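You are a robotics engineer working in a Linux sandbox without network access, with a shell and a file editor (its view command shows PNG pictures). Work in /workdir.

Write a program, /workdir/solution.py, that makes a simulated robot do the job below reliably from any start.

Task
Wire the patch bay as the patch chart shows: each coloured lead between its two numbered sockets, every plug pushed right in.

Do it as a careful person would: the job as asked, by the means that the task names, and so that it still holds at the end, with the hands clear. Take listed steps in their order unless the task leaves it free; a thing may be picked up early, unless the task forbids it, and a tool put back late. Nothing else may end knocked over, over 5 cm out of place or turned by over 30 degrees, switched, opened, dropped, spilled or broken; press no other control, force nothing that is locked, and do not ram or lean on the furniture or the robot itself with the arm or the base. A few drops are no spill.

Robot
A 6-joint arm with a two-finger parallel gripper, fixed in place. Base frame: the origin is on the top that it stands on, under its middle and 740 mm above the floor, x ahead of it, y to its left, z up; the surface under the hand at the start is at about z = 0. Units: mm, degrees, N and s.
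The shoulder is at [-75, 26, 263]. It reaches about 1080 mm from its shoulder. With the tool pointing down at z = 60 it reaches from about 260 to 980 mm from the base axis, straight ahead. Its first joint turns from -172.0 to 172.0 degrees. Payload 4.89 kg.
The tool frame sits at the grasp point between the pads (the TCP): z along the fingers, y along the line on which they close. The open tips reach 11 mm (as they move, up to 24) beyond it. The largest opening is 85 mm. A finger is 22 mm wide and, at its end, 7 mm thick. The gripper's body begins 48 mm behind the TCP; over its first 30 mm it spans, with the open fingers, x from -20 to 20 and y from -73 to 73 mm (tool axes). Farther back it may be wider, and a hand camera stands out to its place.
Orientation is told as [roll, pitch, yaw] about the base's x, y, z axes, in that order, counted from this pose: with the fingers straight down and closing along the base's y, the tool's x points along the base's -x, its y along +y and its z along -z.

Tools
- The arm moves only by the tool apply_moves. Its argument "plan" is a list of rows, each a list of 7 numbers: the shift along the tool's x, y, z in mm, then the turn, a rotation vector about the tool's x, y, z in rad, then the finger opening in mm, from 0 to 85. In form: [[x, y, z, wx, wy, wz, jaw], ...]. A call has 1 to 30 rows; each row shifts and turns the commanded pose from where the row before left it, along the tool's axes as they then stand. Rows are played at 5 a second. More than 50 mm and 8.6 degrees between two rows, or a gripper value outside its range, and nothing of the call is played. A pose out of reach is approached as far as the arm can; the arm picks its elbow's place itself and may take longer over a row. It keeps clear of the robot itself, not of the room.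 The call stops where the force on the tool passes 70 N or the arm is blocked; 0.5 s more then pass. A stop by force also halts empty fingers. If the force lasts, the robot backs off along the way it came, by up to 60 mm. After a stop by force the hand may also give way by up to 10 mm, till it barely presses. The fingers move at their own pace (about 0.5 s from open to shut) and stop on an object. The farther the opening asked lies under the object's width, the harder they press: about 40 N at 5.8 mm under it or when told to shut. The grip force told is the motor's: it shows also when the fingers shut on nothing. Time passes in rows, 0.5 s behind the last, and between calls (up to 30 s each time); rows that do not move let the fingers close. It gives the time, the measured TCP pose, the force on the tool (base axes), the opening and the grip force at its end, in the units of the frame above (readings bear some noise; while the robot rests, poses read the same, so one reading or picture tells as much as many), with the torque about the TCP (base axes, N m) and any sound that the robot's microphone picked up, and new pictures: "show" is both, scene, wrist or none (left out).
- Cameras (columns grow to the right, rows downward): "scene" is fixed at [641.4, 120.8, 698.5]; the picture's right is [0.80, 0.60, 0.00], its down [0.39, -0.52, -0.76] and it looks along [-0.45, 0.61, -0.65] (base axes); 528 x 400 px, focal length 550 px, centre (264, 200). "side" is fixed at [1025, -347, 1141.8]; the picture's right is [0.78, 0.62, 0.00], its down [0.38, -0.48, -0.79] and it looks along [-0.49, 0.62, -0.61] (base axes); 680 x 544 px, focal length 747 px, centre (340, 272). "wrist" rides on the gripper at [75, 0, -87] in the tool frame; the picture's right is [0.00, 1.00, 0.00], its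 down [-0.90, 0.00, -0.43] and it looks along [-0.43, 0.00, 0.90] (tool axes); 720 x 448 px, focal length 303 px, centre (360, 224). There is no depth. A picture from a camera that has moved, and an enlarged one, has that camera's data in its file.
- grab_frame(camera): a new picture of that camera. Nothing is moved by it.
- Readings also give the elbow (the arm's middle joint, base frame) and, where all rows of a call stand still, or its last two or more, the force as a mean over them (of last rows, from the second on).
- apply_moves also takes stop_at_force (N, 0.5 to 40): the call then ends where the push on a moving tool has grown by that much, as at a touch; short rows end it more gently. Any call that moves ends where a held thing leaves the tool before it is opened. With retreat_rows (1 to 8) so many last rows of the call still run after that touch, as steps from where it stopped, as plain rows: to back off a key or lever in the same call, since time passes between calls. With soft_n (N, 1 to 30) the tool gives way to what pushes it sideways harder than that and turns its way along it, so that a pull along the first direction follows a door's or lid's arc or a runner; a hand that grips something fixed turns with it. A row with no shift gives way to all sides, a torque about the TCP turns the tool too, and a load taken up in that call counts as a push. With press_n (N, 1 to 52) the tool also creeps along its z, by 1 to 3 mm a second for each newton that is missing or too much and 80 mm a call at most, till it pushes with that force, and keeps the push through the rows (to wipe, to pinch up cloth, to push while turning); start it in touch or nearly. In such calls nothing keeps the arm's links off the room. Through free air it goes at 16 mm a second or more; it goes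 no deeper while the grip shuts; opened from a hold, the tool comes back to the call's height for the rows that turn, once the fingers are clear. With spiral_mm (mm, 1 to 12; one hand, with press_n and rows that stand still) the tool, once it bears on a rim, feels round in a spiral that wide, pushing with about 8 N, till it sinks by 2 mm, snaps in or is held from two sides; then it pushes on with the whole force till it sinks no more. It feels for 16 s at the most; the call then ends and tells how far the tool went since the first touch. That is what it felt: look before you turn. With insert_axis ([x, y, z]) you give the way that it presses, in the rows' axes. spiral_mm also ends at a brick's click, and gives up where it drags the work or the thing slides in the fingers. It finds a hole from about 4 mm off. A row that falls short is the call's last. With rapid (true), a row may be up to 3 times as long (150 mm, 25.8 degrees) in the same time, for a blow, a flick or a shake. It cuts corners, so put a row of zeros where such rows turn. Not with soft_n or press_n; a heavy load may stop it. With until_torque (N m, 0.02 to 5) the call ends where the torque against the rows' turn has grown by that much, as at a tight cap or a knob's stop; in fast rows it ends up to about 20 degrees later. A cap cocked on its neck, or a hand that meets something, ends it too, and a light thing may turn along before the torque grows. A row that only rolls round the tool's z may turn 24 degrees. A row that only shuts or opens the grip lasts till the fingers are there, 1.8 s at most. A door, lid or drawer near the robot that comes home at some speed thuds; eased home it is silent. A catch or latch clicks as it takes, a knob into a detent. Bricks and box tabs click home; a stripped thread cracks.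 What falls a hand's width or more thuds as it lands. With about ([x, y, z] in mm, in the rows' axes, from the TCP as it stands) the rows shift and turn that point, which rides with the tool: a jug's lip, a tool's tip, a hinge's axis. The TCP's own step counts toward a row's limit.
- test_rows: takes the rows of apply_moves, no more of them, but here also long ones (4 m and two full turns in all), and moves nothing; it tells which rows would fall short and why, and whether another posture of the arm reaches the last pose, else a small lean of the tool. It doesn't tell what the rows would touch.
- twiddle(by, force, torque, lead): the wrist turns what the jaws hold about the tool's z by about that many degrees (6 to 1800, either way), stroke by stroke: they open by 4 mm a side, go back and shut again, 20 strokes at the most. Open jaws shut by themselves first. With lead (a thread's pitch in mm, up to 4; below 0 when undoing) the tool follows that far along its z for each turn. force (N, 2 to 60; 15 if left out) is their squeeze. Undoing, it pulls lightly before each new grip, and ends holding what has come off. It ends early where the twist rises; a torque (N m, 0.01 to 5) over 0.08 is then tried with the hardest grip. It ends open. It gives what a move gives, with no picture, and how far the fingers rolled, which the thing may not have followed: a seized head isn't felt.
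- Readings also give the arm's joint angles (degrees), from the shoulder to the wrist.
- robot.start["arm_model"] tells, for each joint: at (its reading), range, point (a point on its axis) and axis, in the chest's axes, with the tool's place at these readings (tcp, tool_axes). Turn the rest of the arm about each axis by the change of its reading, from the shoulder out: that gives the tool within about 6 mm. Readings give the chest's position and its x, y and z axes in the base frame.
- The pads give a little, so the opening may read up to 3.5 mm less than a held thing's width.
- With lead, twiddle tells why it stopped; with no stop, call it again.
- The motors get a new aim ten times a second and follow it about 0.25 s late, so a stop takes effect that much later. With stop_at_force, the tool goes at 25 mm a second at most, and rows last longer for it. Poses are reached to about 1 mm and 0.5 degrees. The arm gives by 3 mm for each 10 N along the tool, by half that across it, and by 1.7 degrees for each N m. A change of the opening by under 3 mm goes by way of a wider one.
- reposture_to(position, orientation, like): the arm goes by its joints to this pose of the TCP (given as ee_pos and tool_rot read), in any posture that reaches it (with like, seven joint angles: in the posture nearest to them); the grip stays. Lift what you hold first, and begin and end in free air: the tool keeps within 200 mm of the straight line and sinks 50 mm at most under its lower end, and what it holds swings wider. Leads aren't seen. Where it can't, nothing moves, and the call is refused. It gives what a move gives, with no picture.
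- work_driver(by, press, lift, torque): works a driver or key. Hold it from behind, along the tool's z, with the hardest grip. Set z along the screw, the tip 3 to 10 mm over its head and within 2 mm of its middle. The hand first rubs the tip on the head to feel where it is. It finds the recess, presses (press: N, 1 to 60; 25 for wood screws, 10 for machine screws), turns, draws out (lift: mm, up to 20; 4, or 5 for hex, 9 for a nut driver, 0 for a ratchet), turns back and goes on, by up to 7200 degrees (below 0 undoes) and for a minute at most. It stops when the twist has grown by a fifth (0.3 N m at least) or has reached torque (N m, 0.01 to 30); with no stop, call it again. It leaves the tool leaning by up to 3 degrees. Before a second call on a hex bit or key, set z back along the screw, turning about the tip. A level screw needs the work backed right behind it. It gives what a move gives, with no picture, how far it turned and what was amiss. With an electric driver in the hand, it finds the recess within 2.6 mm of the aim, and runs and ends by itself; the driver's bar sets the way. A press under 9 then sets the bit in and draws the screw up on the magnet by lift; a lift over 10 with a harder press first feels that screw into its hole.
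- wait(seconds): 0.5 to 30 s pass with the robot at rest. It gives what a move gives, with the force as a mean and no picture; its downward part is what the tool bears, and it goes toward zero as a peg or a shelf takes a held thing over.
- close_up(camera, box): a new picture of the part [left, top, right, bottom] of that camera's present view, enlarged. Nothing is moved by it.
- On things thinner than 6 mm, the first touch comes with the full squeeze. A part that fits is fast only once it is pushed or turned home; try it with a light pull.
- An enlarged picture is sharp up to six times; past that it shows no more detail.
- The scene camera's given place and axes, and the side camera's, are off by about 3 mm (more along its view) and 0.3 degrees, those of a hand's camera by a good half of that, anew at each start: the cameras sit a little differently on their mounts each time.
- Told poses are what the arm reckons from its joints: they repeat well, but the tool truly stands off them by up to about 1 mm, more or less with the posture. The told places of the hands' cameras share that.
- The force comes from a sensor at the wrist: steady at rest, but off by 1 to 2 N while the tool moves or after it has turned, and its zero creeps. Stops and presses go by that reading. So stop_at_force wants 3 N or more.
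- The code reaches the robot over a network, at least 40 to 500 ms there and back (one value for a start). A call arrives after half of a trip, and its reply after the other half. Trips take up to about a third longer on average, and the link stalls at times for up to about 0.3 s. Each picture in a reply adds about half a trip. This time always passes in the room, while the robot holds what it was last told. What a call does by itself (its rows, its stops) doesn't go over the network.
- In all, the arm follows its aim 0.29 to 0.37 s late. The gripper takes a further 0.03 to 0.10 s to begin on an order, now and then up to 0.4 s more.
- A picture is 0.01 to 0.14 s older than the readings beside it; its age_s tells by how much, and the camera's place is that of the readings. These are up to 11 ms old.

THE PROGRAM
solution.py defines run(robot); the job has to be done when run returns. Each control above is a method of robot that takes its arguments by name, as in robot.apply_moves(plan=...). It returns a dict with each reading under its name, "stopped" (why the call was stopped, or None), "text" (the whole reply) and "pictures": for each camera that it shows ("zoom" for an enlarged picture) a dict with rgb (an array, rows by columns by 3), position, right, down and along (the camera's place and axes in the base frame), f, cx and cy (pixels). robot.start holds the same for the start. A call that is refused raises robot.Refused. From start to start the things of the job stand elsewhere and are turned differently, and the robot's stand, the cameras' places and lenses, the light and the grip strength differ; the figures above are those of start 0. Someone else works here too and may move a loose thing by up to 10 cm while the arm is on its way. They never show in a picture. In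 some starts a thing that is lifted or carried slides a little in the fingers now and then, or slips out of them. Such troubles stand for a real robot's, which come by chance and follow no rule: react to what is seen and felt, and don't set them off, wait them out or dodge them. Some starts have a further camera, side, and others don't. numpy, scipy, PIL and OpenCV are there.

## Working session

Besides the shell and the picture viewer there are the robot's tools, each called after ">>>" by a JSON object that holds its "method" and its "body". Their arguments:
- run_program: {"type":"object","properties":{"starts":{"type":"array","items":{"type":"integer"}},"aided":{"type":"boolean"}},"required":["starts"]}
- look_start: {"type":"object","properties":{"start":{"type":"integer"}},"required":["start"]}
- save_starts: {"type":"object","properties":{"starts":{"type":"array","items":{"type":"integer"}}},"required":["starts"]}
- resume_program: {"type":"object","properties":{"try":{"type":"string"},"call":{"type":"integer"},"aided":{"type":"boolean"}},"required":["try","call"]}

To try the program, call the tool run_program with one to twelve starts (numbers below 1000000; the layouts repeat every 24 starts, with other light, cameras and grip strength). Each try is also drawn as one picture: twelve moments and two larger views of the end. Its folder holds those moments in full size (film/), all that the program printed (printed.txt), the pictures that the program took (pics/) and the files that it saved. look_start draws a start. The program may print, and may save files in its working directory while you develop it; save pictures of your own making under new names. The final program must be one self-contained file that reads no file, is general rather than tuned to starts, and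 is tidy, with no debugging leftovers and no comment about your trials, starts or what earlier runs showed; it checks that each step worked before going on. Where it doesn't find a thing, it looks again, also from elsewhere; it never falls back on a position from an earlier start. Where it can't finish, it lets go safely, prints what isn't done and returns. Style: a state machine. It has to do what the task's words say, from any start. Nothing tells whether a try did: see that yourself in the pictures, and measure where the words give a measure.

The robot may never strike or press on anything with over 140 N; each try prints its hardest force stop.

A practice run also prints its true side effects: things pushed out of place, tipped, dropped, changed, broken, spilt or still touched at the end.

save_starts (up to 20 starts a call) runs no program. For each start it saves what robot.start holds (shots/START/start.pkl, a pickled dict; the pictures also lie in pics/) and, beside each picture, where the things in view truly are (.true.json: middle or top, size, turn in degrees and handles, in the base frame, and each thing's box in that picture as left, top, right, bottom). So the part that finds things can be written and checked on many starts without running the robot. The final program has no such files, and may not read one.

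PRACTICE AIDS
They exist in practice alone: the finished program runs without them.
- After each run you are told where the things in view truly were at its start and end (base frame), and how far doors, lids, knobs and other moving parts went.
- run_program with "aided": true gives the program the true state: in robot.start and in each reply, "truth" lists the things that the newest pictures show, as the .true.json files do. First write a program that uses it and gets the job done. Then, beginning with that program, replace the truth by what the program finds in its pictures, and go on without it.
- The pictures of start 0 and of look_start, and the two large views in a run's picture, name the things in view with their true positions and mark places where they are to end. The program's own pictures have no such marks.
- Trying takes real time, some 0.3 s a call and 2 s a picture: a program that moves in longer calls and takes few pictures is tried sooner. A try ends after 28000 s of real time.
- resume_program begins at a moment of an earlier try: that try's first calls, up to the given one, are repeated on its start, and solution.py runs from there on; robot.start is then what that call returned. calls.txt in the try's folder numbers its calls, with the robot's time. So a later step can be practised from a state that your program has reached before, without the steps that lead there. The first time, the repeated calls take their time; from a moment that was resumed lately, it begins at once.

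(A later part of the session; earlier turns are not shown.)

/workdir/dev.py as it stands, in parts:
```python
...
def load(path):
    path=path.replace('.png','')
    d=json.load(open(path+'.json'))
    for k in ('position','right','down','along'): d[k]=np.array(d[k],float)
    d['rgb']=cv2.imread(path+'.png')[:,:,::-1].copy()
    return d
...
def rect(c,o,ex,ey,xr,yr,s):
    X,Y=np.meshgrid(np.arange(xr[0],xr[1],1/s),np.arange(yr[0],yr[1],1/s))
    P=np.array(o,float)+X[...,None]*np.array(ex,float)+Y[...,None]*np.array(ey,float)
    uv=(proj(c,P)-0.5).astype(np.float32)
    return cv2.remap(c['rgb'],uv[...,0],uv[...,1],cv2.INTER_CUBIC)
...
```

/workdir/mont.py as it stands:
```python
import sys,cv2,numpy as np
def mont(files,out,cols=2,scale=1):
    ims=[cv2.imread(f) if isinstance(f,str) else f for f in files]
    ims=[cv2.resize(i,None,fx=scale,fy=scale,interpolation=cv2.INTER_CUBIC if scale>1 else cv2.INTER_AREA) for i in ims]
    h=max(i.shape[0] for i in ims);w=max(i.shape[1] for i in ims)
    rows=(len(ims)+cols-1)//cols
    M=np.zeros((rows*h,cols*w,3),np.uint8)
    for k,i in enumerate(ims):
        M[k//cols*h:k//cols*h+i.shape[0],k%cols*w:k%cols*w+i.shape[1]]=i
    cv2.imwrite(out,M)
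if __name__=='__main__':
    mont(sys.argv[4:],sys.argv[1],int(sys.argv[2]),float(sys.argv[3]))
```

View /workdir/tmp/a.png

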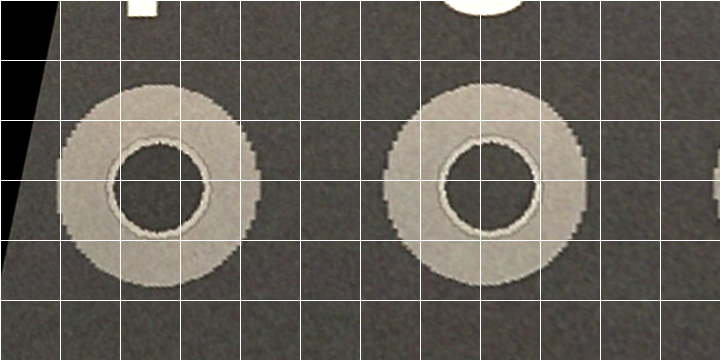

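```bash
cd /workdir; cat > base.py <<'E'
import numpy as np, cv2, time, json
from scipy.spatial.transform import Rotation as Rot
R0=np.diag([-1.,1,-1])
def rot_of(rpy): return Rot.from_euler('xyz',rpy,degrees=True).as_matrix()@R0
def frame(heading,tilt=0):
    return Rot.from_euler('z',heading,degrees=True).as_matrix()@Rot.from_euler('y',-tilt,degrees=True).as_matrix()@R0
def U(h): return np.array([np.cos(np.radians(h)),np.sin(np.radians(h)),0])
class Arm:
    def __init__(s,robot):
        s.r=robot; s.jaw=85; s.up(robot.start); s.p,s.R=s.mp,s.mR
        s.jaw=min(85,robot.start['width']) if robot.start['grip_force']<1 else 0
    def up(s,o):
        s.o=o; s.mp=np.array(o['ee_pos'],float); s.mR=rot_of(o['tool_rot']); return o
    def go(s,p,R=None,jaw=None,step=40,hold=0,**kw):
        R=s.R if R is None else R
        if jaw is not None: s.jaw=jaw
        d=np.array(p,float)-s.p; w=Rot.from_matrix(s.R.T@R).as_rotvec()
        n=int(max(1,np.ceil(np.linalg.norm(d)/step),np.ceil(np.degrees(np.linalg.norm(w))/8)))
        rows=[];Rc=s.R.copy()
        for i in range(n):
            rows.append([*map(float,Rc.T@d/n),*map(float,w/n),s.jaw]); Rc=Rc@Rot.from_rotvec(w/n).as_matrix()
        rows+=[[0,0,0,0,0,0,s.jaw]]*hold
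        t=time.time()
        for i in range(0,len(rows),30):
            o=s.up(s.r.apply_moves(plan=rows[i:i+30],**kw))
        if o['stopped']:
            u=d/max(1e-6,np.linalg.norm(d)); s.p=s.p+u*((s.mp-s.p)@u)
        else: s.p=np.array(p,float)
        s.R=R
        extra={k:v for k,v in o.items() if k not in s.r.start and k not in('mean force',"joints allow a turn about the tool's z of",'truth')}
        print('go',np.round(p,1),'->',o['ee_pos'],o['tool_rot'],'F',o['contact_force'],'w',o['width'],(o['stopped'] or '')[:40],'t',o['time'],'real %.1f'%(time.time()-t),extra or '')
        return o
E
cat base.py > solution.py; cat >> solution.py <<'E'
def pick(a,c,h):
    c=np.array([c[0],c[1],0])-U(h)*14
    a.go(c+[0,0,70],frame(h),jaw=26)
    a.go(c+[0,0,25])
    a.go(a.p,jaw=0)
    a.go(c+[0,0,70],show='wrist')
def sock(k): return np.array([46,689.07+(k-7.5)*28,48])
def put(a,k,slow=False,off=(0,0,0)):
    s=sock(k)+off
    a.go(s+[70,0,22],frame(180),step=25)
    a.go(s+[54,0,0],hold=2,show='both')
    a.r.close_up(camera='wrist',box=[270,260,450,372])
    if slow:
        for d in list(range(48,24,-4))+list(range(24,13,-1)):
            o=a.go(s+[d,0,0],hold=2)
            if abs(o['contact_force'][0])>30: break
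    else:
        o=a.go(s+[10,0,0],step=3,stop_at_force=25)
    a.r.close_up(camera='wrist',box=[270,260,450,372])
    if slow:
        for i in range(5): a.go(a.p+[1.5,0,0],hold=2)
        o=a.go(s+[10,0,0],step=3,stop_at_force=25)
    a.go(a.p,jaw=20)
    a.go(a.p+[0,0,60],show='both')
def run(robot):
    a=Arm(robot)
    a.go([150,690,330],frame(90))
    a.go([200,600,200],frame(179.9))
    pick(a,(183,484),167); put(a,1,True)
    a.go([150,520,200],show='both')
    print([(t['centre'],t['yaw']) for t in a.o['truth'] if t['name']=='red patch plug'])
    t=[t for t in a.o['truth'] if t['name']=='red patch plug' and t['centre'][2]<20][0]
    pick(a,t['centre'],t['yaw']%180+90); put(a,5,off=(0,1.5,0))
    pick(a,(144,631),188); put(a,14)
    a.go([150,720,250],show='both')
    pick(a,(168,678),181); put(a,6)
    a.go([150,620,250],show='both')
    pick(a,(78,419),147); put(a,7)
    a.go([150,620,250],show='both')
    print('\n'*1500)
E
```

```text
(no output)
```

>>> {"method": "run_program", "body": {"starts": [0], "aided": true}}

```text
start 0: the program ran to its end; ended at 116 s after 83 calls; force stops 0; side effects: none; picture: runs/006_start0/film.png
truly, at the start (base frame, mm): green patch lead middle [158.0, 341.0, 3.0]; green patch plug middle [55.0, 383.0, 7.0], turned 57.0 degrees; green patch plug middle [78.0, 419.0, 7.0], turned 57.0 degrees; red patch lead middle [294.0, 481.0, 3.0]; red patch plug middle [183.0, 484.0, 7.0], turned 77.0 degrees; red patch plug middle [192.0, 525.0, 7.0], turned 77.0 degrees; white patch lead middle [255.0, 626.0, 3.0]; white patch plug middle [150.0, 590.0, 7.0], turned 98.0 degrees; white patch plug middle [144.0, 631.0, 7.0], turned 98.0 degrees; yellow patch lead middle [277.0, 701.0, 3.0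]; yellow patch plug middle [168.0, 678.0, 7.0], turned 91.0 degrees; yellow patch plug middle [167.0, 720.0, 7.0], turned 91.0 degrees; orange patch lead middle [264.0, 762.0, 3.0]; orange patch plug middle [153.0, 761.0, 7.0], turned 80.0 degrees; orange patch plug middle [160.0, 803.0, 7.0], turned 80.0 degrees; blue patch lead middle [250.0, 893.0, 3.0]
truly, at the end (base frame, mm): green patch lead middle [185.0, 640.0, 12.0]; green patch plug middle [143.0, 520.0, 7.0], turned 134.0 degrees; green patch plug middle [48.0, 675.0, 30.0], turned 90.0 degrees; red patch lead middle [153.0, 562.0, 18.0]; red patch plug middle [47.0, 507.0, 30.0], turned 90.0 degrees; red patch plug middle [48.0, 619.0, 30.0], turned 89.0 degrees; white patch lead middle [151.0, 777.0, 19.0]; white patch plug middle [118.0, 616.0, 34.0], turned 164.0 degrees; white patch plug middle [49.0, 871.0, 30.0], turned 89.0 degrees; yellow patch lead middle [169.0, 650.0, 10.0]; yellow patch plug middle [48.0, 647.0, 30.0], turned 89.0 degrees; yellow patch plug middle [116.0, 757.0, 7.0], turned 39.0 degrees; orange patch lead middle [264.0, 762.0, 3.0]; orange patch plug middle [153.0, 761.0, 7.0], turned 79.0 degrees; orange patch plug middle [160.0, 803.0, 7.0], turned 79.0 degrees; blue patch lead middle [250.0, 893.0, 3.0]
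25. ] -> [91.4, 411.5, 24.6] [0.1, -0.1, 147.2] F [-0.1, -0.1, 0.1] w 25.6  t 100.6 real 0.6 
go [ 89.7 411.4  25. ] -> [91.4, 411.5, 24.7] [0.1, -0.1, 146.7] F [0.1, -0.1, 0.5] w 14.4  t 101.7 real 1.0 
go [ 89.7 411.4  70. ] -> [91.2, 411.3, 69.8] [0.1, -0.1, 146.7] F [-0.1, -0.1, -0.3] w 14.4  t 102.8 real 1.8 
go [116.  675.1  70. ] -> [116.9, 675.0, 69.3] [0.2, -0.2, -179.9] F [-0.4, -0.3, -0.4] w 14.4  t 105.8 real 4.3 
go [100.  675.1  48. ] -> [101.3, 675.2, 47.7] [0.1, -0.2, -180.0] F [0.2, -0.3, -0.6] w 14.4  t 107.1 real 2.6 
go [ 56.  675.1  48. ] -> [62.1, 674.7, 47.7] [0.2, 0.4, 180.0] F [12.6, -1.9, -0.2] w 14.4  t 111.0 real 7.5 {'heard': 'snap'}
go [ 56.  675.1  48. ] -> [62.1, 674.9, 47.8] [0.2, 0.3, 180.0] F [-0.1, 1.0, 0.6] w 19.6  t 112.7 real 2.8 
go [ 56.  675.1 108. ] -> [58.1, 675.1, 107.7] [-0.3, 0.0, 180.0] F [0.2, 0.2, -0.6] w 19.6  t 113.8 real 1.8 
go [150 620 250] -> [152.6, 619.6, 250.3] [-0.3, -0.1, 180.0] F [-0.4, 0.4, -0.3] w 19.6  t 115.6 real 1.5
```

```bash
cd /workdir/runs/006_start0; grep . printed.txt | sed -n '7,48p' | sed 's/ real [0-9.]*//; s/  */ /g' | cut -c1-170; ls pics/*.png | tr '\n' ' ' | sed 's/pics.//g; s/.png//g';  python3 ../../mont.py ../../tmp/a.png 2 1 $(ls pics/*zoom*.png | sed -n '1,2p;9,10p') $(ls pics/*wrist.png | tail -9 | sed -n '1p;5p;9p') $(ls pics/*scene.png | tail -1)
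```

```text
go [116. 507.1 70. ] -> [115.8, 507.3, 70.0] [-0.4, 0.0, 180.0] F [5.7, 0.8, -4.8] w 14.4 t 12.7 
go [100. 507.1 48. ] -> [99.8, 507.4, 47.8] [-0.1, 0.0, 180.0] F [5.2, 0.7, -4.4] w 14.4 t 14.0 
go [ 94. 507.1 48. ] -> [93.8, 507.8, 47.8] [-0.1, 0.0, 180.0] F [5.2, 0.8, -4.8] w 14.4 t 15.5 
go [ 90. 507.1 48. ] -> [90.3, 507.0, 47.2] [-0.1, 0.1, -180.0] F [6.2, -0.1, -5.7] w 14.4 t 16.8 
go [ 86. 507.1 48. ] -> [86.1, 507.0, 47.3] [0.0, 0.3, -179.9] F [7.7, -1.2, -7.0] w 14.4 t 18.1 
go [ 82. 507.1 48. ] -> [82.4, 507.0, 47.3] [0.0, 0.3, -179.9] F [7.9, -0.7, -7.2] w 14.4 t 19.4 
go [ 78. 507.1 48. ] -> [78.3, 507.3, 47.2] [0.0, 0.3, -179.9] F [8.2, -0.5, -7.3] w 14.4 t 20.7 
go [ 74. 507.1 48. ] -> [76.4, 507.1, 47.2] [0.0, 0.4, -179.9] F [13.0, -2.0, -4.9] w 14.4 t 22.0 
go [ 70. 507.1 48. ] -> [72.4, 507.1, 47.3] [-0.1, 0.4, -179.9] F [13.5, -1.1, -5.1] w 14.4 t 23.3 
go [ 69. 507.1 48. ] -> [70.9, 507.1, 47.2] [0.0, 0.4, -179.9] F [13.6, -1.3, -5.1] w 14.4 t 24.6 
go [ 68. 507.1 48. ] -> [70.3, 507.1, 47.5] [0.0, 0.4, -179.9] F [13.7, -1.4, -5.2] w 14.4 t 25.9 
go [ 67. 507.1 48. ] -> [69.2, 507.3, 47.4] [0.0, 0.4, -179.9] F [13.6, -1.5, -5.0] w 14.4 t 27.2 
go [ 66. 507.1 48. ] -> [68.3, 507.1, 47.3] [0.0, 0.4, -179.9] F [13.4, -1.4, -5.0] w 14.4 t 28.4 
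go [ 65. 507.1 48. ] -> [67.1, 507.1, 47.3] [0.0, 0.4, -179.9] F [13.1, -1.6, -4.8] w 14.4 t 29.8 
go [ 64. 507.1 48. ] -> [66.1, 507.1, 47.3] [0.0, 0.4, -180.0] F [13.2, -1.7, -4.9] w 14.4 t 31.0 {'heard': 'snap'}
go [ 63. 507.1 48. ] -> [65.6, 507.4, 47.3] [0.0, 0.4, -180.0] F [13.5, -1.5, -5.2] w 14.4 t 32.3 
go [ 62. 507.1 48. ] -> [65.5, 507.3, 47.4] [-0.1, 0.5, 180.0] F [17.7, 0.5, -5.7] w 14.4 t 33.6 
go [ 61. 507.1 48. ] -> [65.5, 507.4, 47.4] [0.0, 0.6, -180.0] F [19.4, -2.2, -5.2] w 14.4 t 34.9 
go [ 60. 507.1 48. ] -> [64.0, 506.9, 47.5] [0.0, 0.6, 180.0] F [19.3, -2.2, -5.2] w 14.4 t 36.2 
go [ 61.5 507.1 48. ] -> [64.0, 506.9, 47.4] [0.0, 0.5, 180.0] F [15.2, -1.6, -5.4] w 14.4 t 37.6 
go [ 63. 507.1 48. ] -> [64.1, 506.9, 47.3] [-0.1, 0.3, 180.0] F [11.1, -0.6, -5.2] w 14.4 t 38.9 
go [ 64.5 507.1 48. ] -> [64.1, 507.0, 47.2] [0.0, 0.2, -179.9] F [9.0, -2.2, -4.5] w 14.4 t 40.4 
go [ 66. 507.1 48. ] -> [64.1, 507.0, 47.1] [0.0, 0.1, -179.9] F [3.7, -1.1, -7.1] w 14.4 t 41.7 
go [ 67.5 507.1 48. ] -> [64.5, 507.1, 47.1] [0.0, -0.3, -179.8] F [-2.5, -1.6, -6.9] w 14.4 t 43.0 
go [ 56. 507.1 48. ] -> [60.6, 506.6, 47.4] [0.1, 0.7, 180.0] F [13.8, -5.0, -3.2] w 14.4 t 44.5 
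go [ 56. 507.1 48. ] -> [60.6, 506.5, 47.3] [0.1, 0.7, -180.0] F [0.0, 0.0, 0.3] w 19.6 t 46.0 
go [ 56. 507.1 108. ] -> [55.2, 507.2, 108.1] [0.0, 0.0, 180.0] F [-0.4, 0.2, 0.0] w 19.6 t 47.1 
go [150 520 200] -> [150.3, 520.5, 200.1] [0.0, -0.1, -180.0] F [-0.5, -0.2, -0.1] w 19.6 t 48.7 
[([47.0, 507.0, 30.0], 90.0), ([78.0, 583.0, 7.0], 69.0)]
go [ 91.1 578. 70. ] -> [91.1, 578.9, 69.3] [-0.1, 0.0, 159.1] F [0.6, 0.0, 0.0] w 25.6 t 50.5 
go [ 91.1 578. 25. ] -> [90.9, 578.6, 24.5] [0.0, 0.0, 159.1] F [0.2, -0.5, 0.1] w 25.6 t 51.6 
go [ 91.1 578. 25. ] -> [90.9, 578.6, 24.7] [0.0, 0.0, 159.1] F [-0.1, 0.1, 0.7] w 14.4 t 52.6 
go [ 91.1 578. 70. ] -> [90.7, 578.5, 70.0] [0.0, 0.0, 159.1] F [0.0, -0.1, -0.2] w 14.4 t 53.8 
go [116. 620.6 70. ] -> [116.1, 620.8, 70.0] [-0.4, 0.0, 179.8] F [-0.5, -0.3, -0.3] w 14.4 t 55.1 
go [100. 620.6 48. ] -> [100.2, 620.8, 47.7] [-0.1, 0.1, 179.8] F [-0.1, -0.2, 0.2] w 14.4 t 56.4 
go [ 56. 620.6 48. ] -> [60.9, 618.7, 47.9] [0.4, 0.6, -180.0] F [14.4, -8.7, 1.9] w 14.4 t 60.3 {'heard': 'snap'}
go [ 56. 620.6 48. ] -> [61.0, 618.6, 47.9] [0.4, 0.6, 180.0] F [0.8, 0.1, 0.2] w 19.6 t 62.1 
go [ 56. 620.6 108. ] -> [56.1, 620.7, 107.7] [0.0, -0.1, 180.0] F [-0.2, 0.1, 0.1] w 19.6 t 63.4 
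go [157.9 632.9 70. ] -> [158.5, 633.2, 69.6] [-0.1, -0.1, -172.0] F [-0.5, -0.6, 0.2] w 25.6 t 64.9 
go [157.9 632.9 25. ] -> [158.2, 633.2, 24.9] [0.0, -0.2, -172.0] F [0.1, 0.1, 0.3] w 25.6 t 66.0 
go [157.9 632.9 25. ] -> [158.1, 633.2, 24.8] [0.0, -0.1, -172.0] F [0.1, 0.1, 0.2] w 14.4 t 67.1 
go [157.9 632.9 70. ] -> [158.1, 633.1, 69.7] [0.0, -0.2, -172.0] F [0.1, 0.1, -0.6] w 14.4 t 68.2 
000_scene 000_side 000_wrist 007_wrist 010_scene 010_wrist 011_zoom 033_zoom 043_scene 043_wrist 044_scene 044_wrist 048_wrist 051_scene 051_wrist 052_zoom 054_zoom 057_scene 057_wrist 061_wrist 064_scene 064_wrist 065_zoom 067_zoom 070_scene 070_wrist 071_scene 071_wrist 075_wrist 078_scene 078_wrist 079_zoom 081_zoom 084_scene 084_wrist 085_scene 085_wrist 089_wrist 092_scene 092_wrist 093_zoom 095_zoom 097_scene 097_wrist 098_scene 098_wrist 
```

View /workdir/tmp/a.png

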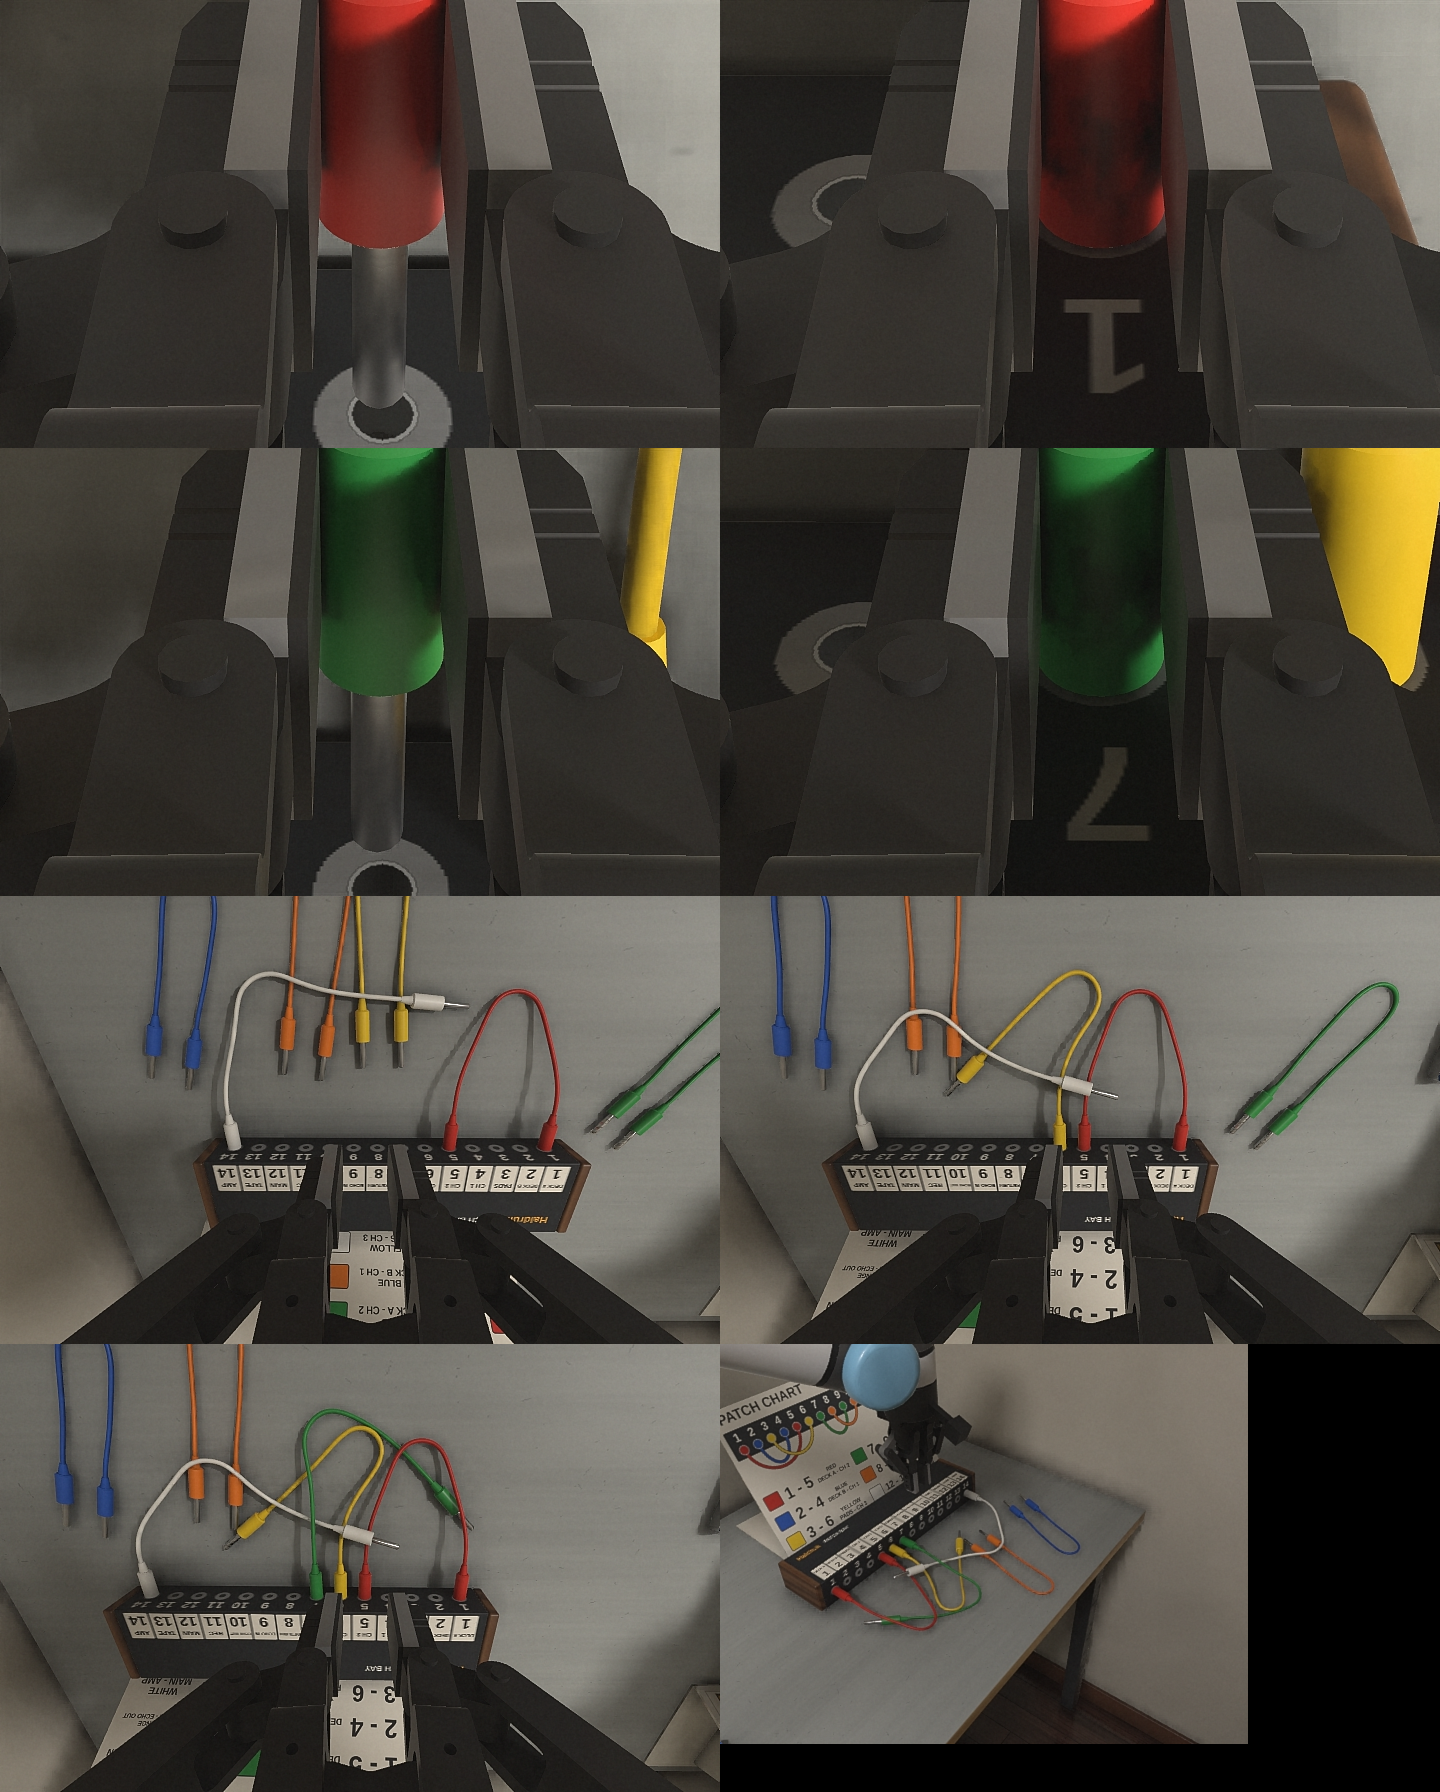

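```bash
cd /workdir
cat base.py > solution.py; cat >> solution.py <<'E'
def pick(a,c,h):
    c=np.array([c[0],c[1],0])-U(h)*14
    a.go(c+[0,0,90],frame(h),jaw=26)
    a.go(c+[0,0,25])
    a.go(a.p,jaw=0)
def sock(k): return np.array([46,689.07+(k-7.5)*28,48])
def put(a,k,slow=False,off=(0,0,0),z=70,spiral=False):
    s=sock(k)+off
    a.go([a.p[0],a.p[1],z],step=20,show='both')
    a.go([s[0]+90,s[1],z],frame(180),step=20,show='both')
    a.go(s+[54,0,0],step=20,hold=2,show='both')
    f0=a.o['contact_force'][0]
    if slow:
        for d in [30,22]+list(np.arange(18,7,-1.0)):
            o=a.go(s+[d,0,0],hold=2)
            if abs(o['contact_force'][0]-f0)>33: break
        a.r.close_up(camera='wrist',box=[270,260,450,372])
        for i in range(9): a.go(a.p+[2,0,0],hold=2)
        a.go(s+[12,0,0],step=3,hold=2)
    elif spiral:
        o=a.r.apply_moves(plan=[[0,0,0,0,0,0,0]]*3,press_n=17,spiral_mm=5,insert_axis=[-1,0,0]);print(o['text']);a.up(o);a.p=a.mp
        o=a.r.apply_moves(plan=[[0,0,0,0,0,0,20]]*3);a.up(o);a.p=a.mp;print(o['ee_pos'])
    else:
        o=a.go(s+[12,0,0],step=3,hold=2)
    a.go(a.p,jaw=20)
    a.go(a.p+[0,0,60])
    a.go([170,s[1],250],show='both')
    print([(t['name'][0],t['centre'],t['yaw'],t['tilt']) for t in a.o['truth'] if 'plug' in t['name']])
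def run(robot):
    a=Arm(robot)
    a.go([150,690,330],frame(90))
    a.go([200,600,200],frame(179.9))
    pick(a,(183,484),167); put(a,1,True)
    t=[t for t in a.o['truth'] if t['name']=='red patch plug' and t['centre'][2]<20][0]
    pick(a,t['centre'],t['yaw']%180+90); put(a,5,off=(0,0,3),spiral=True)
    pick(a,np.array([174,898,0])+35*U(159),159); put(a,4,z=170,slow=True)
    pick(a,(78,419),147); put(a,7,z=380)
    pick(a,(144,631),188); put(a,12,z=230)
    print('-\n'*1500)
E
```

```text
(no output)
```

>>> {"method": "run_program", "body": {"starts": [0], "aided": true}}

```text
start 0: the program ran to its end; ended at 165 s after 99 calls; force stops 0; side effects: none; picture: runs/007_start0/film.png
truly, at the start (base frame, mm): green patch lead middle [158.0, 341.0, 3.0]; green patch plug middle [55.0, 383.0, 7.0], turned 57.0 degrees; green patch plug middle [78.0, 419.0, 7.0], turned 57.0 degrees; red patch lead middle [294.0, 481.0, 3.0]; red patch plug middle [183.0, 484.0, 7.0], turned 77.0 degrees; red patch plug middle [192.0, 525.0, 7.0], turned 77.0 degrees; white patch lead middle [255.0, 626.0, 3.0]; white patch plug middle [150.0, 590.0, 7.0], turned 98.0 degrees; white patch plug middle [144.0, 631.0, 7.0], turned 98.0 degrees; yellow patch lead middle [277.0, 701.0, 3.0]; yellow patch plug middle [168.0, 678.0, 7.0], turned 91.0 degrees; yellow patch plug middle [167.0, 720.0, 7.0], turned 91.0 degrees; orange patch lead middle [264.0, 762.0, 3.0]; orange patch plug middle [153.0, 761.0, 7.0], turned 80.0 degrees; orange patch plug middle [160.0, 803.0, 7.0], turned 80.0 degrees; blue patch lead middle [250.0, 893.0, 3.0]
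truly, at the end (base frame, mm): green patch lead middle [188.0, 702.0, 19.0]; green patch plug middle [171.0, 626.0, 8.0], turned 119.0 degrees; green patch plug middle [48.0, 675.0, 30.0], turned 90.0 degrees; red patch lead middle [158.0, 558.0, 18.0]; red patch plug middle [46.0, 507.0, 30.0], turned 89.0 degrees; red patch plug middle [58.0, 618.0, 30.0], turned 89.0 degrees; white patch lead middle [253.0, 625.0, 3.0]; white patch plug middle [151.0, 588.0, 7.0], turned 101.0 degrees; white patch plug middle [146.0, 602.0, 7.0], turned 113.0 degrees; yellow patch lead middle [277.0, 701.0, 3.0]; yellow patch plug middle [168.0, 678.0, 7.0], turned 91.0 degrees; yellow patch plug middle [167.0, 720.0, 7.0], turned 91.0 degrees; orange patch lead middle [264.0, 762.0, 3.0]; orange patch plug middle [153.0, 761.0, 7.0], turned 80.0 degrees; orange patch plug middle [160.0, 802.0, 7.0], turned 78.0 degrees; blue patch lead middle [186.0, 638.0, 16.0]

-
-
-
-
-
-
-
-
-
-
-
-
-
-
-
-
-
-
-
-
-
-
-
-
-
-
-
-
-
-
-
-
-
-
-
-
-
-
-
-
-
-
-
-
-
-
-
-
-
-
-
-
-
-
-
-
-
-
-
-
-
-
-
-
-
-
-
-
-
-
-
-
-
-
-
-
-
-
-
-
-
-
-
-
-
-
-
-
-
-
-
-
-
-
-
-
-
-
-
-
-
-
-
-
-
-
-
-
-
-
-
-
-
-
-
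-
-
-
-
-
-
-
-
-
-
-
-
-
-
-
-
-
-
-
-
-
-
-
-
-
-
-
-
-
-
-
-
-
-
-
-
-
-
-
-
-
-
-
-
-
-
-
-
-
-
-
-
-
-
-
-
-
-
-
-
-
-
-
-
-
-
-
-
-
-
-
-
-
-
-
-
-
-
-
-
-
-
-
-
-
-
-
-
-
-
-
-
-
-
-
-
-
-
-
-
-
-
-
-
-
-
-
-
-
-
-
-
-
-
-
-
-
-
-
-
-
-
-
-
-
-
-
-
-
-
-
-
-
-
-
-
-
-
-
-
-
-
-
-
-
-
-
-
-
-
-
-
-
-
-
-
-
-
-
-
-
-
-
-
-
-
-
-
-
-
-
-
-
-
-
-
-
-
-
-
-
-
-
-
-
-
-
-
-
-
-
-
-
-
-
-
-
-
-
-
-
-
-
-
-
-
-
-
-
-
-
-
-
-
-
-
-
-
-
-
-
-
-
-
-
-
-
-
-
-
-
-
-
-
-
-
-
-
-
-
-
-
-
-
-
-
-
-
-
-
-
-
-
-
-
-
-
-
-
-
-
-
-
-
-
-
-
-
-
-
-
-
-
-
-
-
-
-
-
-
-
-
-
-
-
-
-
-
-
-
-
-
-
-
-
-
-
-
-
-
-
-
-
-
-
-
-
-
-
-
-
-
-
-
-
-
-
-
-
-
-
-
-
-
-
-
-
-
-
-
-
-
-
-
-
-
-
-
-
-
-
-
-
-
-
-
-
-
-
-
-
-
-
-
-
-
-
-
-
-
-
-
-
-
-
-
-
-
-
-
-
-
-
-
-
-
-
-
-
-
-
-
-
-
-
-
-
-
-
-
-
-
-
-
-
-
-
-
-
-
-
-
-
-
-
-
-
-
-
-
-
-
-
-
-
-
-
-
-
-
-
-
-
-
-
-
-
-
-
-
-
-
-
-
-
-
-
-
-
-
-
-
-
-
-
-
-
-
-
-
-
-
-
-
-
-
-
-
-
-
-
-
-
-
-
-
-
-
-
-
-
-
-
-
-
-
-
-
-
-
-
-
-
-
-
-
-
-
-
-
-
-
-
-
-
-
-
-
-
-
-
-
-
-
-
-
-
-
-
-
-
-
-
-
-
-
-
-
-
-
-
-
-
-
-
-
-
-
-
-
-
-
-
-
-
-
-
-
-
-
-
-
-
-
-
-
-
-
-
-
-
-
-
-
-
-
-
-
-
-
-
-
-
-
-
-
-
-
-
-
-
-
-
-
-
-
-
-
-
-
-
-
-
-
-
-
-
-
-
-
-
-
-
-
-
-
-
-
-
-
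-
-
-
-
-
-
-
-
-
-
-
-
-
-
-
-
-
-
-
-
-
-
-
-
-
-
-
-
-
-
-
-
-
-
-
-
-
-
-
-
-
-
-
-
-
-
-
-
-
-
-
-
-
-
-
-
-
-
-
-
-
-
-
-
-
-
-
-
-
-
-
-
-
-
-
-
-
-
-
-
-
-
-
-
-
-
-
-
-
-
-
-
-
-
-
-
-
-
-
-
-
-
-
-
-
-
-
-
-
-
-
-
-
-
-
-
-
-
-
-
-
-
-
-
-
-
-
-
-
-
-
-
-
-
-
-
-
-
-
-
-
-
-
-
-
-
-
-
-
-
-
-
-
-
-
-
-
-
-
-
-
-
-
-
-
-
-
-
-
-
-
-
-
-
-
-
-
-
-
-
-
-
-
-
-
-
-
-
-
-
-
-
-
-
-
-
-
-
-
-
-
-
-
-
-
-
-
-
-
-
-
-
-
-
-
-
-
-
-
-
-
-
-
-
-
-
-
-
-
-
-
-
-
-
-
-
-
-
-
-
-
-
-
-
-
-
-
-
-
-
-
-
-
-
-
-
-
-
-
-
-
-
-
-
-
-
-
-
-
-
-
-
-
-
-
-
-
-
-
-
-
-
-
-
-
-
-
-
-
-
-
-
-
-
-
-
-
-
-
-
-
-
-
-
-
-
-
-
-
-
-
-
-
-
-
-
-
-
-
-
-
-
-
-
-
-
-
-
-
-
-
-
-
-
-
-
-
-
-
-
-
-
-
-
-
-
-
-
-
-
-
-
-
-
-
-
-
-
-
-
-
-
-
-
-
-
-
-
-
-
-
-
-
-
-
-
-
-
-
-
-
-
-
-
-
-
-
-
-
-
-
-
-
-
-
-
-
-
-
-
-
-
-
-
-
-
-
-
-
-
-
-
-
-
-
-
-
-
-
-
-
-
-
-
-
-
-
-
-
-
-
-
-
-
-
-
-
-
-
-
-
-
-
-
-
-
-
-
-
-
-
-
-
-
-
-
-
-
-
-
-
-
-
-
-
-
-
-
-
-
-
-
-
-
-
-
-
-
-
-
-
-
-
-
-
-
-
-
-
-
-
-
-
-
-
-
-
-
-
-
-
-
-
-
-
-
-
-
-
-
-
-
-
-
-
-
-
-
-
-
-
-
-
-
-
-
-
-
-
-
-
-
-
-
```

```bash
cd /workdir/runs/007_start0; grep -v '^-$' printed.txt | sed 's/ real [0-9.]*//; s/  */ /g; s/ w 14.4//' | awk 'NR>8 && NR<33 || NR>43 && NR<60 || NR>63&& NR<98' | sed -E 's/^go \[ ?([0-9.]+)[^]]*\] -> /\1 /; s/\] \[[^]]*\] F/] F/' | cut -c1-260; ls pics/*.png | tr '\n' ' ' | sed 's/pics.//g; s/.png//g; s/[0-9]*_scene//g';  python3 ../../mont.py ../../tmp/a.png 4 0.7 $(ls pics/*scene.png | tail -12 | head -8)
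```

```text
76. [77.6, 507.0, 47.8] F [10.2, -0.5, -4.7] t 16.1 
68. [69.7, 506.9, 47.8] F [13.3, -1.2, -4.2] t 17.5 
64. [65.9, 506.9, 47.8] F [13.6, -1.4, -4.4] t 18.8 {'heard': 'snap'}
63. [65.9, 506.9, 47.9] F [14.9, -0.5, -4.4] t 20.0 
62. [65.8, 506.9, 48.0] F [19.3, -1.3, -4.6] t 21.4 
61. [65.1, 506.7, 48.2] F [20.0, 0.0, -4.9] t 22.6 
60. [64.3, 506.6, 48.0] F [20.1, -2.4, -4.7] t 23.9 
59. [63.6, 506.6, 48.0] F [20.8, -2.8, -4.9] t 25.2 
58. [62.6, 506.5, 48.2] F [20.1, -2.6, -4.7] t 26.5 
57. [61.6, 506.4, 48.1] F [20.7, -2.7, -4.8] t 27.8 
56. [60.8, 506.0, 48.2] F [20.3, -2.4, -4.8] t 29.1 
55. [59.6, 506.2, 48.2] F [21.6, -5.2, -3.8] t 30.4 
54. [58.2, 505.9, 48.0] F [20.3, -5.1, -4.0] t 31.7 
56. [58.3, 505.9, 47.8] F [13.7, -4.5, -4.1] t 33.1 
58. [58.3, 505.9, 47.7] F [9.5, -3.6, -4.0] t 34.4 
60. [58.5, 505.9, 47.4] F [1.4, -2.3, -3.6] t 35.7 
62. [58.7, 505.9, 47.2] F [-4.6, -2.6, -3.1] t 37.0 
64. [59.8, 505.9, 47.3] F [-6.4, -1.5, -5.4] t 38.3 
66. [61.9, 505.9, 47.0] F [-7.0, -1.2, -5.5] t 39.6 
68. [63.7, 506.0, 47.1] F [-7.1, -1.6, -5.2] t 40.9 
70. [65.4, 505.8, 47.1] F [-7.3, -1.4, -5.2] t 42.2 
72. [67.6, 506.0, 47.2] F [-7.0, -1.5, -5.4] t 43.5 
58. [61.0, 506.2, 48.0] F [15.2, -4.5, -3.6] t 45.6 
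58. [61.0, 506.1, 47.9] F [5.3, 0.9, -4.3] w 19.6 t 47.1 
tool_rot: [0.2, 2.0, 179.9]
contact_force: [6.8, 0.4, -5.0]
mean force: [11.89, 0.4, -4.68]
moment: [-0.11, 0.87, -0.03]
width: 14.0
grip_force: 40.1
joint angles: [77.3, 37.9, 0.0, 103.8, 141.9, 92.0, -102.7]
elbow: [111.0, 255.8, 598.0]
joints allow a turn about the tool's z of: [270.0, -70.0]
the tool went since the first touch: [-17.7, -1.4, -2.2]
chest position: [-0.0, -0.0, 263.0]
chest axes: [[1.0, 0.0002, 0.0], [-0.0002, 1.0, 0.0], [0.0, 0.0, 1.0]]
stopped in row 3: it sank and bears again, or is held from two sides; the commanded pose is now the measured one
[71.0, 617.8, 48.9]
71. [71.0, 617.8, 48.9] F [5.2, 0.9, -4.5] w 19.6 t 68.0 
71. [68.3, 618.0, 109.3] F [4.6, 1.0, -4.7] w 19.6 t 69.1 
154.4 [155.2, 905.5, 26.4] F [5.0, 1.1, -4.0] t 75.7 
154.4 [149.0, 906.3, 171.9] F [5.3, 0.9, -4.9] t 78.0 
136. [131.6, 592.0, 172.0] F [4.6, 1.3, -4.5] t 82.0 
100. [100.1, 591.0, 49.3] F [5.0, 1.1, -4.8] t 84.6 
76. [77.8, 590.2, 49.0] F [11.5, -3.1, -1.6] t 86.0 
68. [71.2, 590.2, 49.5] F [14.7, -3.2, -1.2] t 87.3 
64. [67.5, 590.1, 49.5] F [16.0, -3.5, -1.4] t 88.6 
63. [67.4, 590.1, 49.5] F [15.7, -3.1, -1.1] t 89.9 
62. [66.1, 590.0, 49.5] F [16.7, -5.0, 1.1] t 91.2 
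61. [64.7, 590.3, 49.4] F [16.8, -4.8, 1.4] t 92.5 
60. [63.8, 590.0, 49.2] F [16.4, -4.3, 0.9] t 93.8 
59. [62.8, 590.0, 49.3] F [16.2, -4.4, 0.8] t 95.1 
58. [61.5, 590.2, 49.2] F [15.6, -4.7, 1.1] t 96.4 
57. [61.5, 590.2, 49.2] F [16.3, -4.6, 1.1] t 97.7 
56. [60.1, 590.2, 49.2] F [16.6, -5.2, 1.6] t 99.0 {'heard': 'snap'}
55. [59.8, 590.2, 49.3] F [19.9, -5.8, 1.3] t 100.3 
54. [59.7, 590.1, 49.3] F [22.6, -4.2, 0.6] t 101.6 
56. [59.8, 590.2, 49.2] F [16.4, -4.6, 0.7] t 103.0 
58. [59.8, 590.1, 49.1] F [12.2, -3.9, 0.5] t 104.3 
60. [59.9, 590.2, 49.0] F [6.0, -3.6, -1.3] t 105.6 
62. [60.1, 590.2, 48.9] F [0.2, -4.3, -0.8] t 106.9 
64. [60.2, 590.1, 48.7] F [-5.5, -1.5, -0.9] t 108.2 
66. [60.4, 590.0, 48.5] F [-11.8, -1.8, -0.9] t 109.5 
68. [61.0, 590.0, 48.6] F [-14.8, -1.3, -0.6] t 110.7 
70. [64.1, 589.9, 48.6] F [-11.7, -2.3, -2.5] t 112.0 
72. [66.7, 589.9, 48.3] F [-10.6, -1.6, -2.7] t 113.3 
58. [61.4, 590.0, 49.3] F [15.7, -4.0, 0.7] t 115.4 
58. [61.3, 589.7, 49.4] F [5.1, -0.2, -4.1] w 19.6 t 117.1 
58. [56.1, 591.2, 107.7] F [5.2, 0.9, -4.9] w 19.6 t 118.2 
170. [163.1, 592.3, 254.0] F [4.6, 1.1, -4.6] w 19.6 t 119.9 
[('g', [55.0, 383.0, 7.0], 57.0, 90), ('g', [78.0, 419.0, 7.0], 57.0, 90), ('r', [47.0, 506.0, 30.0], 89.0, 90), ('r', [58.0, 618.0, 30.0], 89.0, 91), ('w', [150.0, 590.0, 7.0], 98.0, 90), ('w', [144.0, 631.0, 7.0], 98.0, 90), ('y', [168.0, 678.0, 7.0], 91.0, 
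89.7 [88.8, 411.9, 91.6] F [5.0, 1.2, -4.4] w 25.6 t 122.1 
89.7 [91.0, 411.0, 26.4] F [5.1, 0.7, -4.1] w 25.6 t 123.3 
89.7 [91.0, 410.9, 26.5] F [4.9, 1.0, -3.9] t 124.3 
 000_side 000_wrist  007_wrist  008_wrist  009_wrist 026_zoom  042_wrist  046_wrist  047_wrist  048_wrist  054_wrist  058_wrist  059_wrist  060_wrist 077_zoom  093_wrist  097_wrist  098_wrist  099_wrist  103_wrist  107_wrist  108_wrist  109_wrist  113_wrist 
```

View /workdir/tmp/a.png

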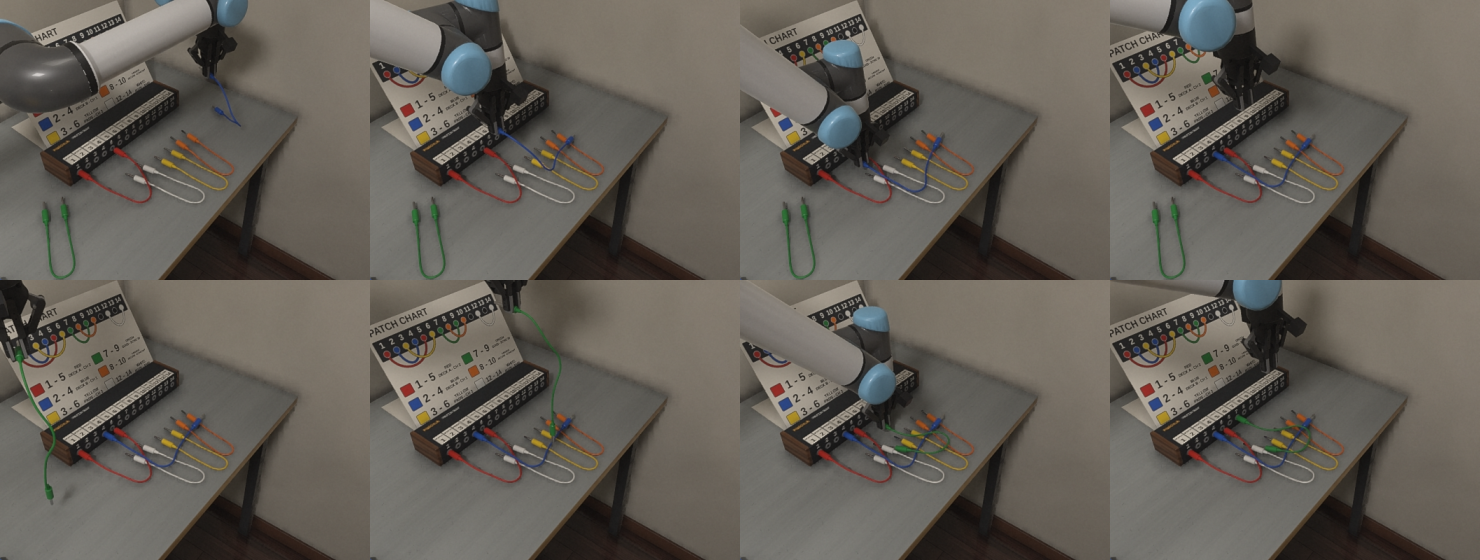

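```bash
cd /workdir
mkdir -p parts; cat > t_strip.py <<'E'
from dev import *
from scipy.spatial.transform import Rotation as Rot
x=[45.95,689.07,0.17,27.99,29.79,-1.42,1.68,-1.24,0.27,-0.16,-0.03,0.27]
def cal(c):
    A=np.array([c['right'],c['down'],c['along']]).T
    A2=A@Rot.from_rotvec(np.radians(x[8:11])).as_matrix()
    return dict(c,position=c['position']+A@x[5:8],right=A2[:,0],down=A2[:,1],along=A2[:,2],f=c['f']*(1+x[11]/100))
if __name__=='__main__':
  for n in ['runs/005_start0/pics/016_wrist','runs/005_start0/pics/006_wrist','runs/005_start0/pics/000_wrist']:
    c=cal(load(n));g=rect(c,[x[0],x[1],62],[-0.003,1,0],[1,0.003,0],(-240,240),(-110,20),5).mean(2)
    def edges(p,o):
        d=np.diff(cv2.GaussianBlur(p[:,None],(0,0),2)[:,0]);a=abs(d)
        return [(round(o+(i+.5)/5,1),int(d[i]*5)) for i in range(1,len(d)-1) if a[i]>a[i-1] and a[i]>=a[i+1] and a[i]>3]
    print(n,edges(g[:,300:2100].mean(1),-110));e=edges(g[(110-24)*5:(110-21)*5].mean(0),-240);print(e[:6],e[-6:])
E
python3 t_strip.py
```

```text
runs/005_start0/pics/016_wrist [(-98.7, -64), (-37.9, 89), (-32.3, -38), (-27.5, 42), (-19.7, -33), (-9.7, -23), (-7.9, 40), (-4.7, 19), (-3.5, -128), (1.7, 24), (4.7, -22), (6.3, 21), (12.5, 28)]
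[(-216.5, -57), (-207.5, -15), (-203.9, 19), (-194.9, 76), (-167.9, -51), (-166.1, 86)] [(138.7, -107), (140.5, 127), (142.1, -15), (166.1, -64), (169.1, 46), (194.7, -82)]
runs/005_start0/pics/006_wrist [(-98.3, -24), (-37.9, 70), (-31.9, -21), (-27.7, 21), (-20.1, -19), (-7.5, 27), (-3.7, -81), (-1.1, 16), (7.9, 17)]
[(-216.9, -49), (-203.7, 16), (-194.7, 98), (-168.5, -106), (-166.5, 107), (-140.5, -116)] [(138.9, -78), (140.7, 86), (166.7, -71), (168.7, 77), (194.9, -73), (216.5, 25)]
runs/005_start0/pics/000_wrist [(-37.7, 94), (-32.1, -37), (-27.5, 27), (-19.7, -26), (-9.7, -21), (-7.7, 32), (-3.5, -94), (0.1, 40)]
[(-217.1, -59), (-215.5, 36), (-207.5, -25), (-204.3, 22), (-195.5, 69), (-168.7, -56)] [(165.1, -68), (168.1, 45), (193.5, -82), (204.1, 29), (206.3, -24), (214.9, 29)]
```

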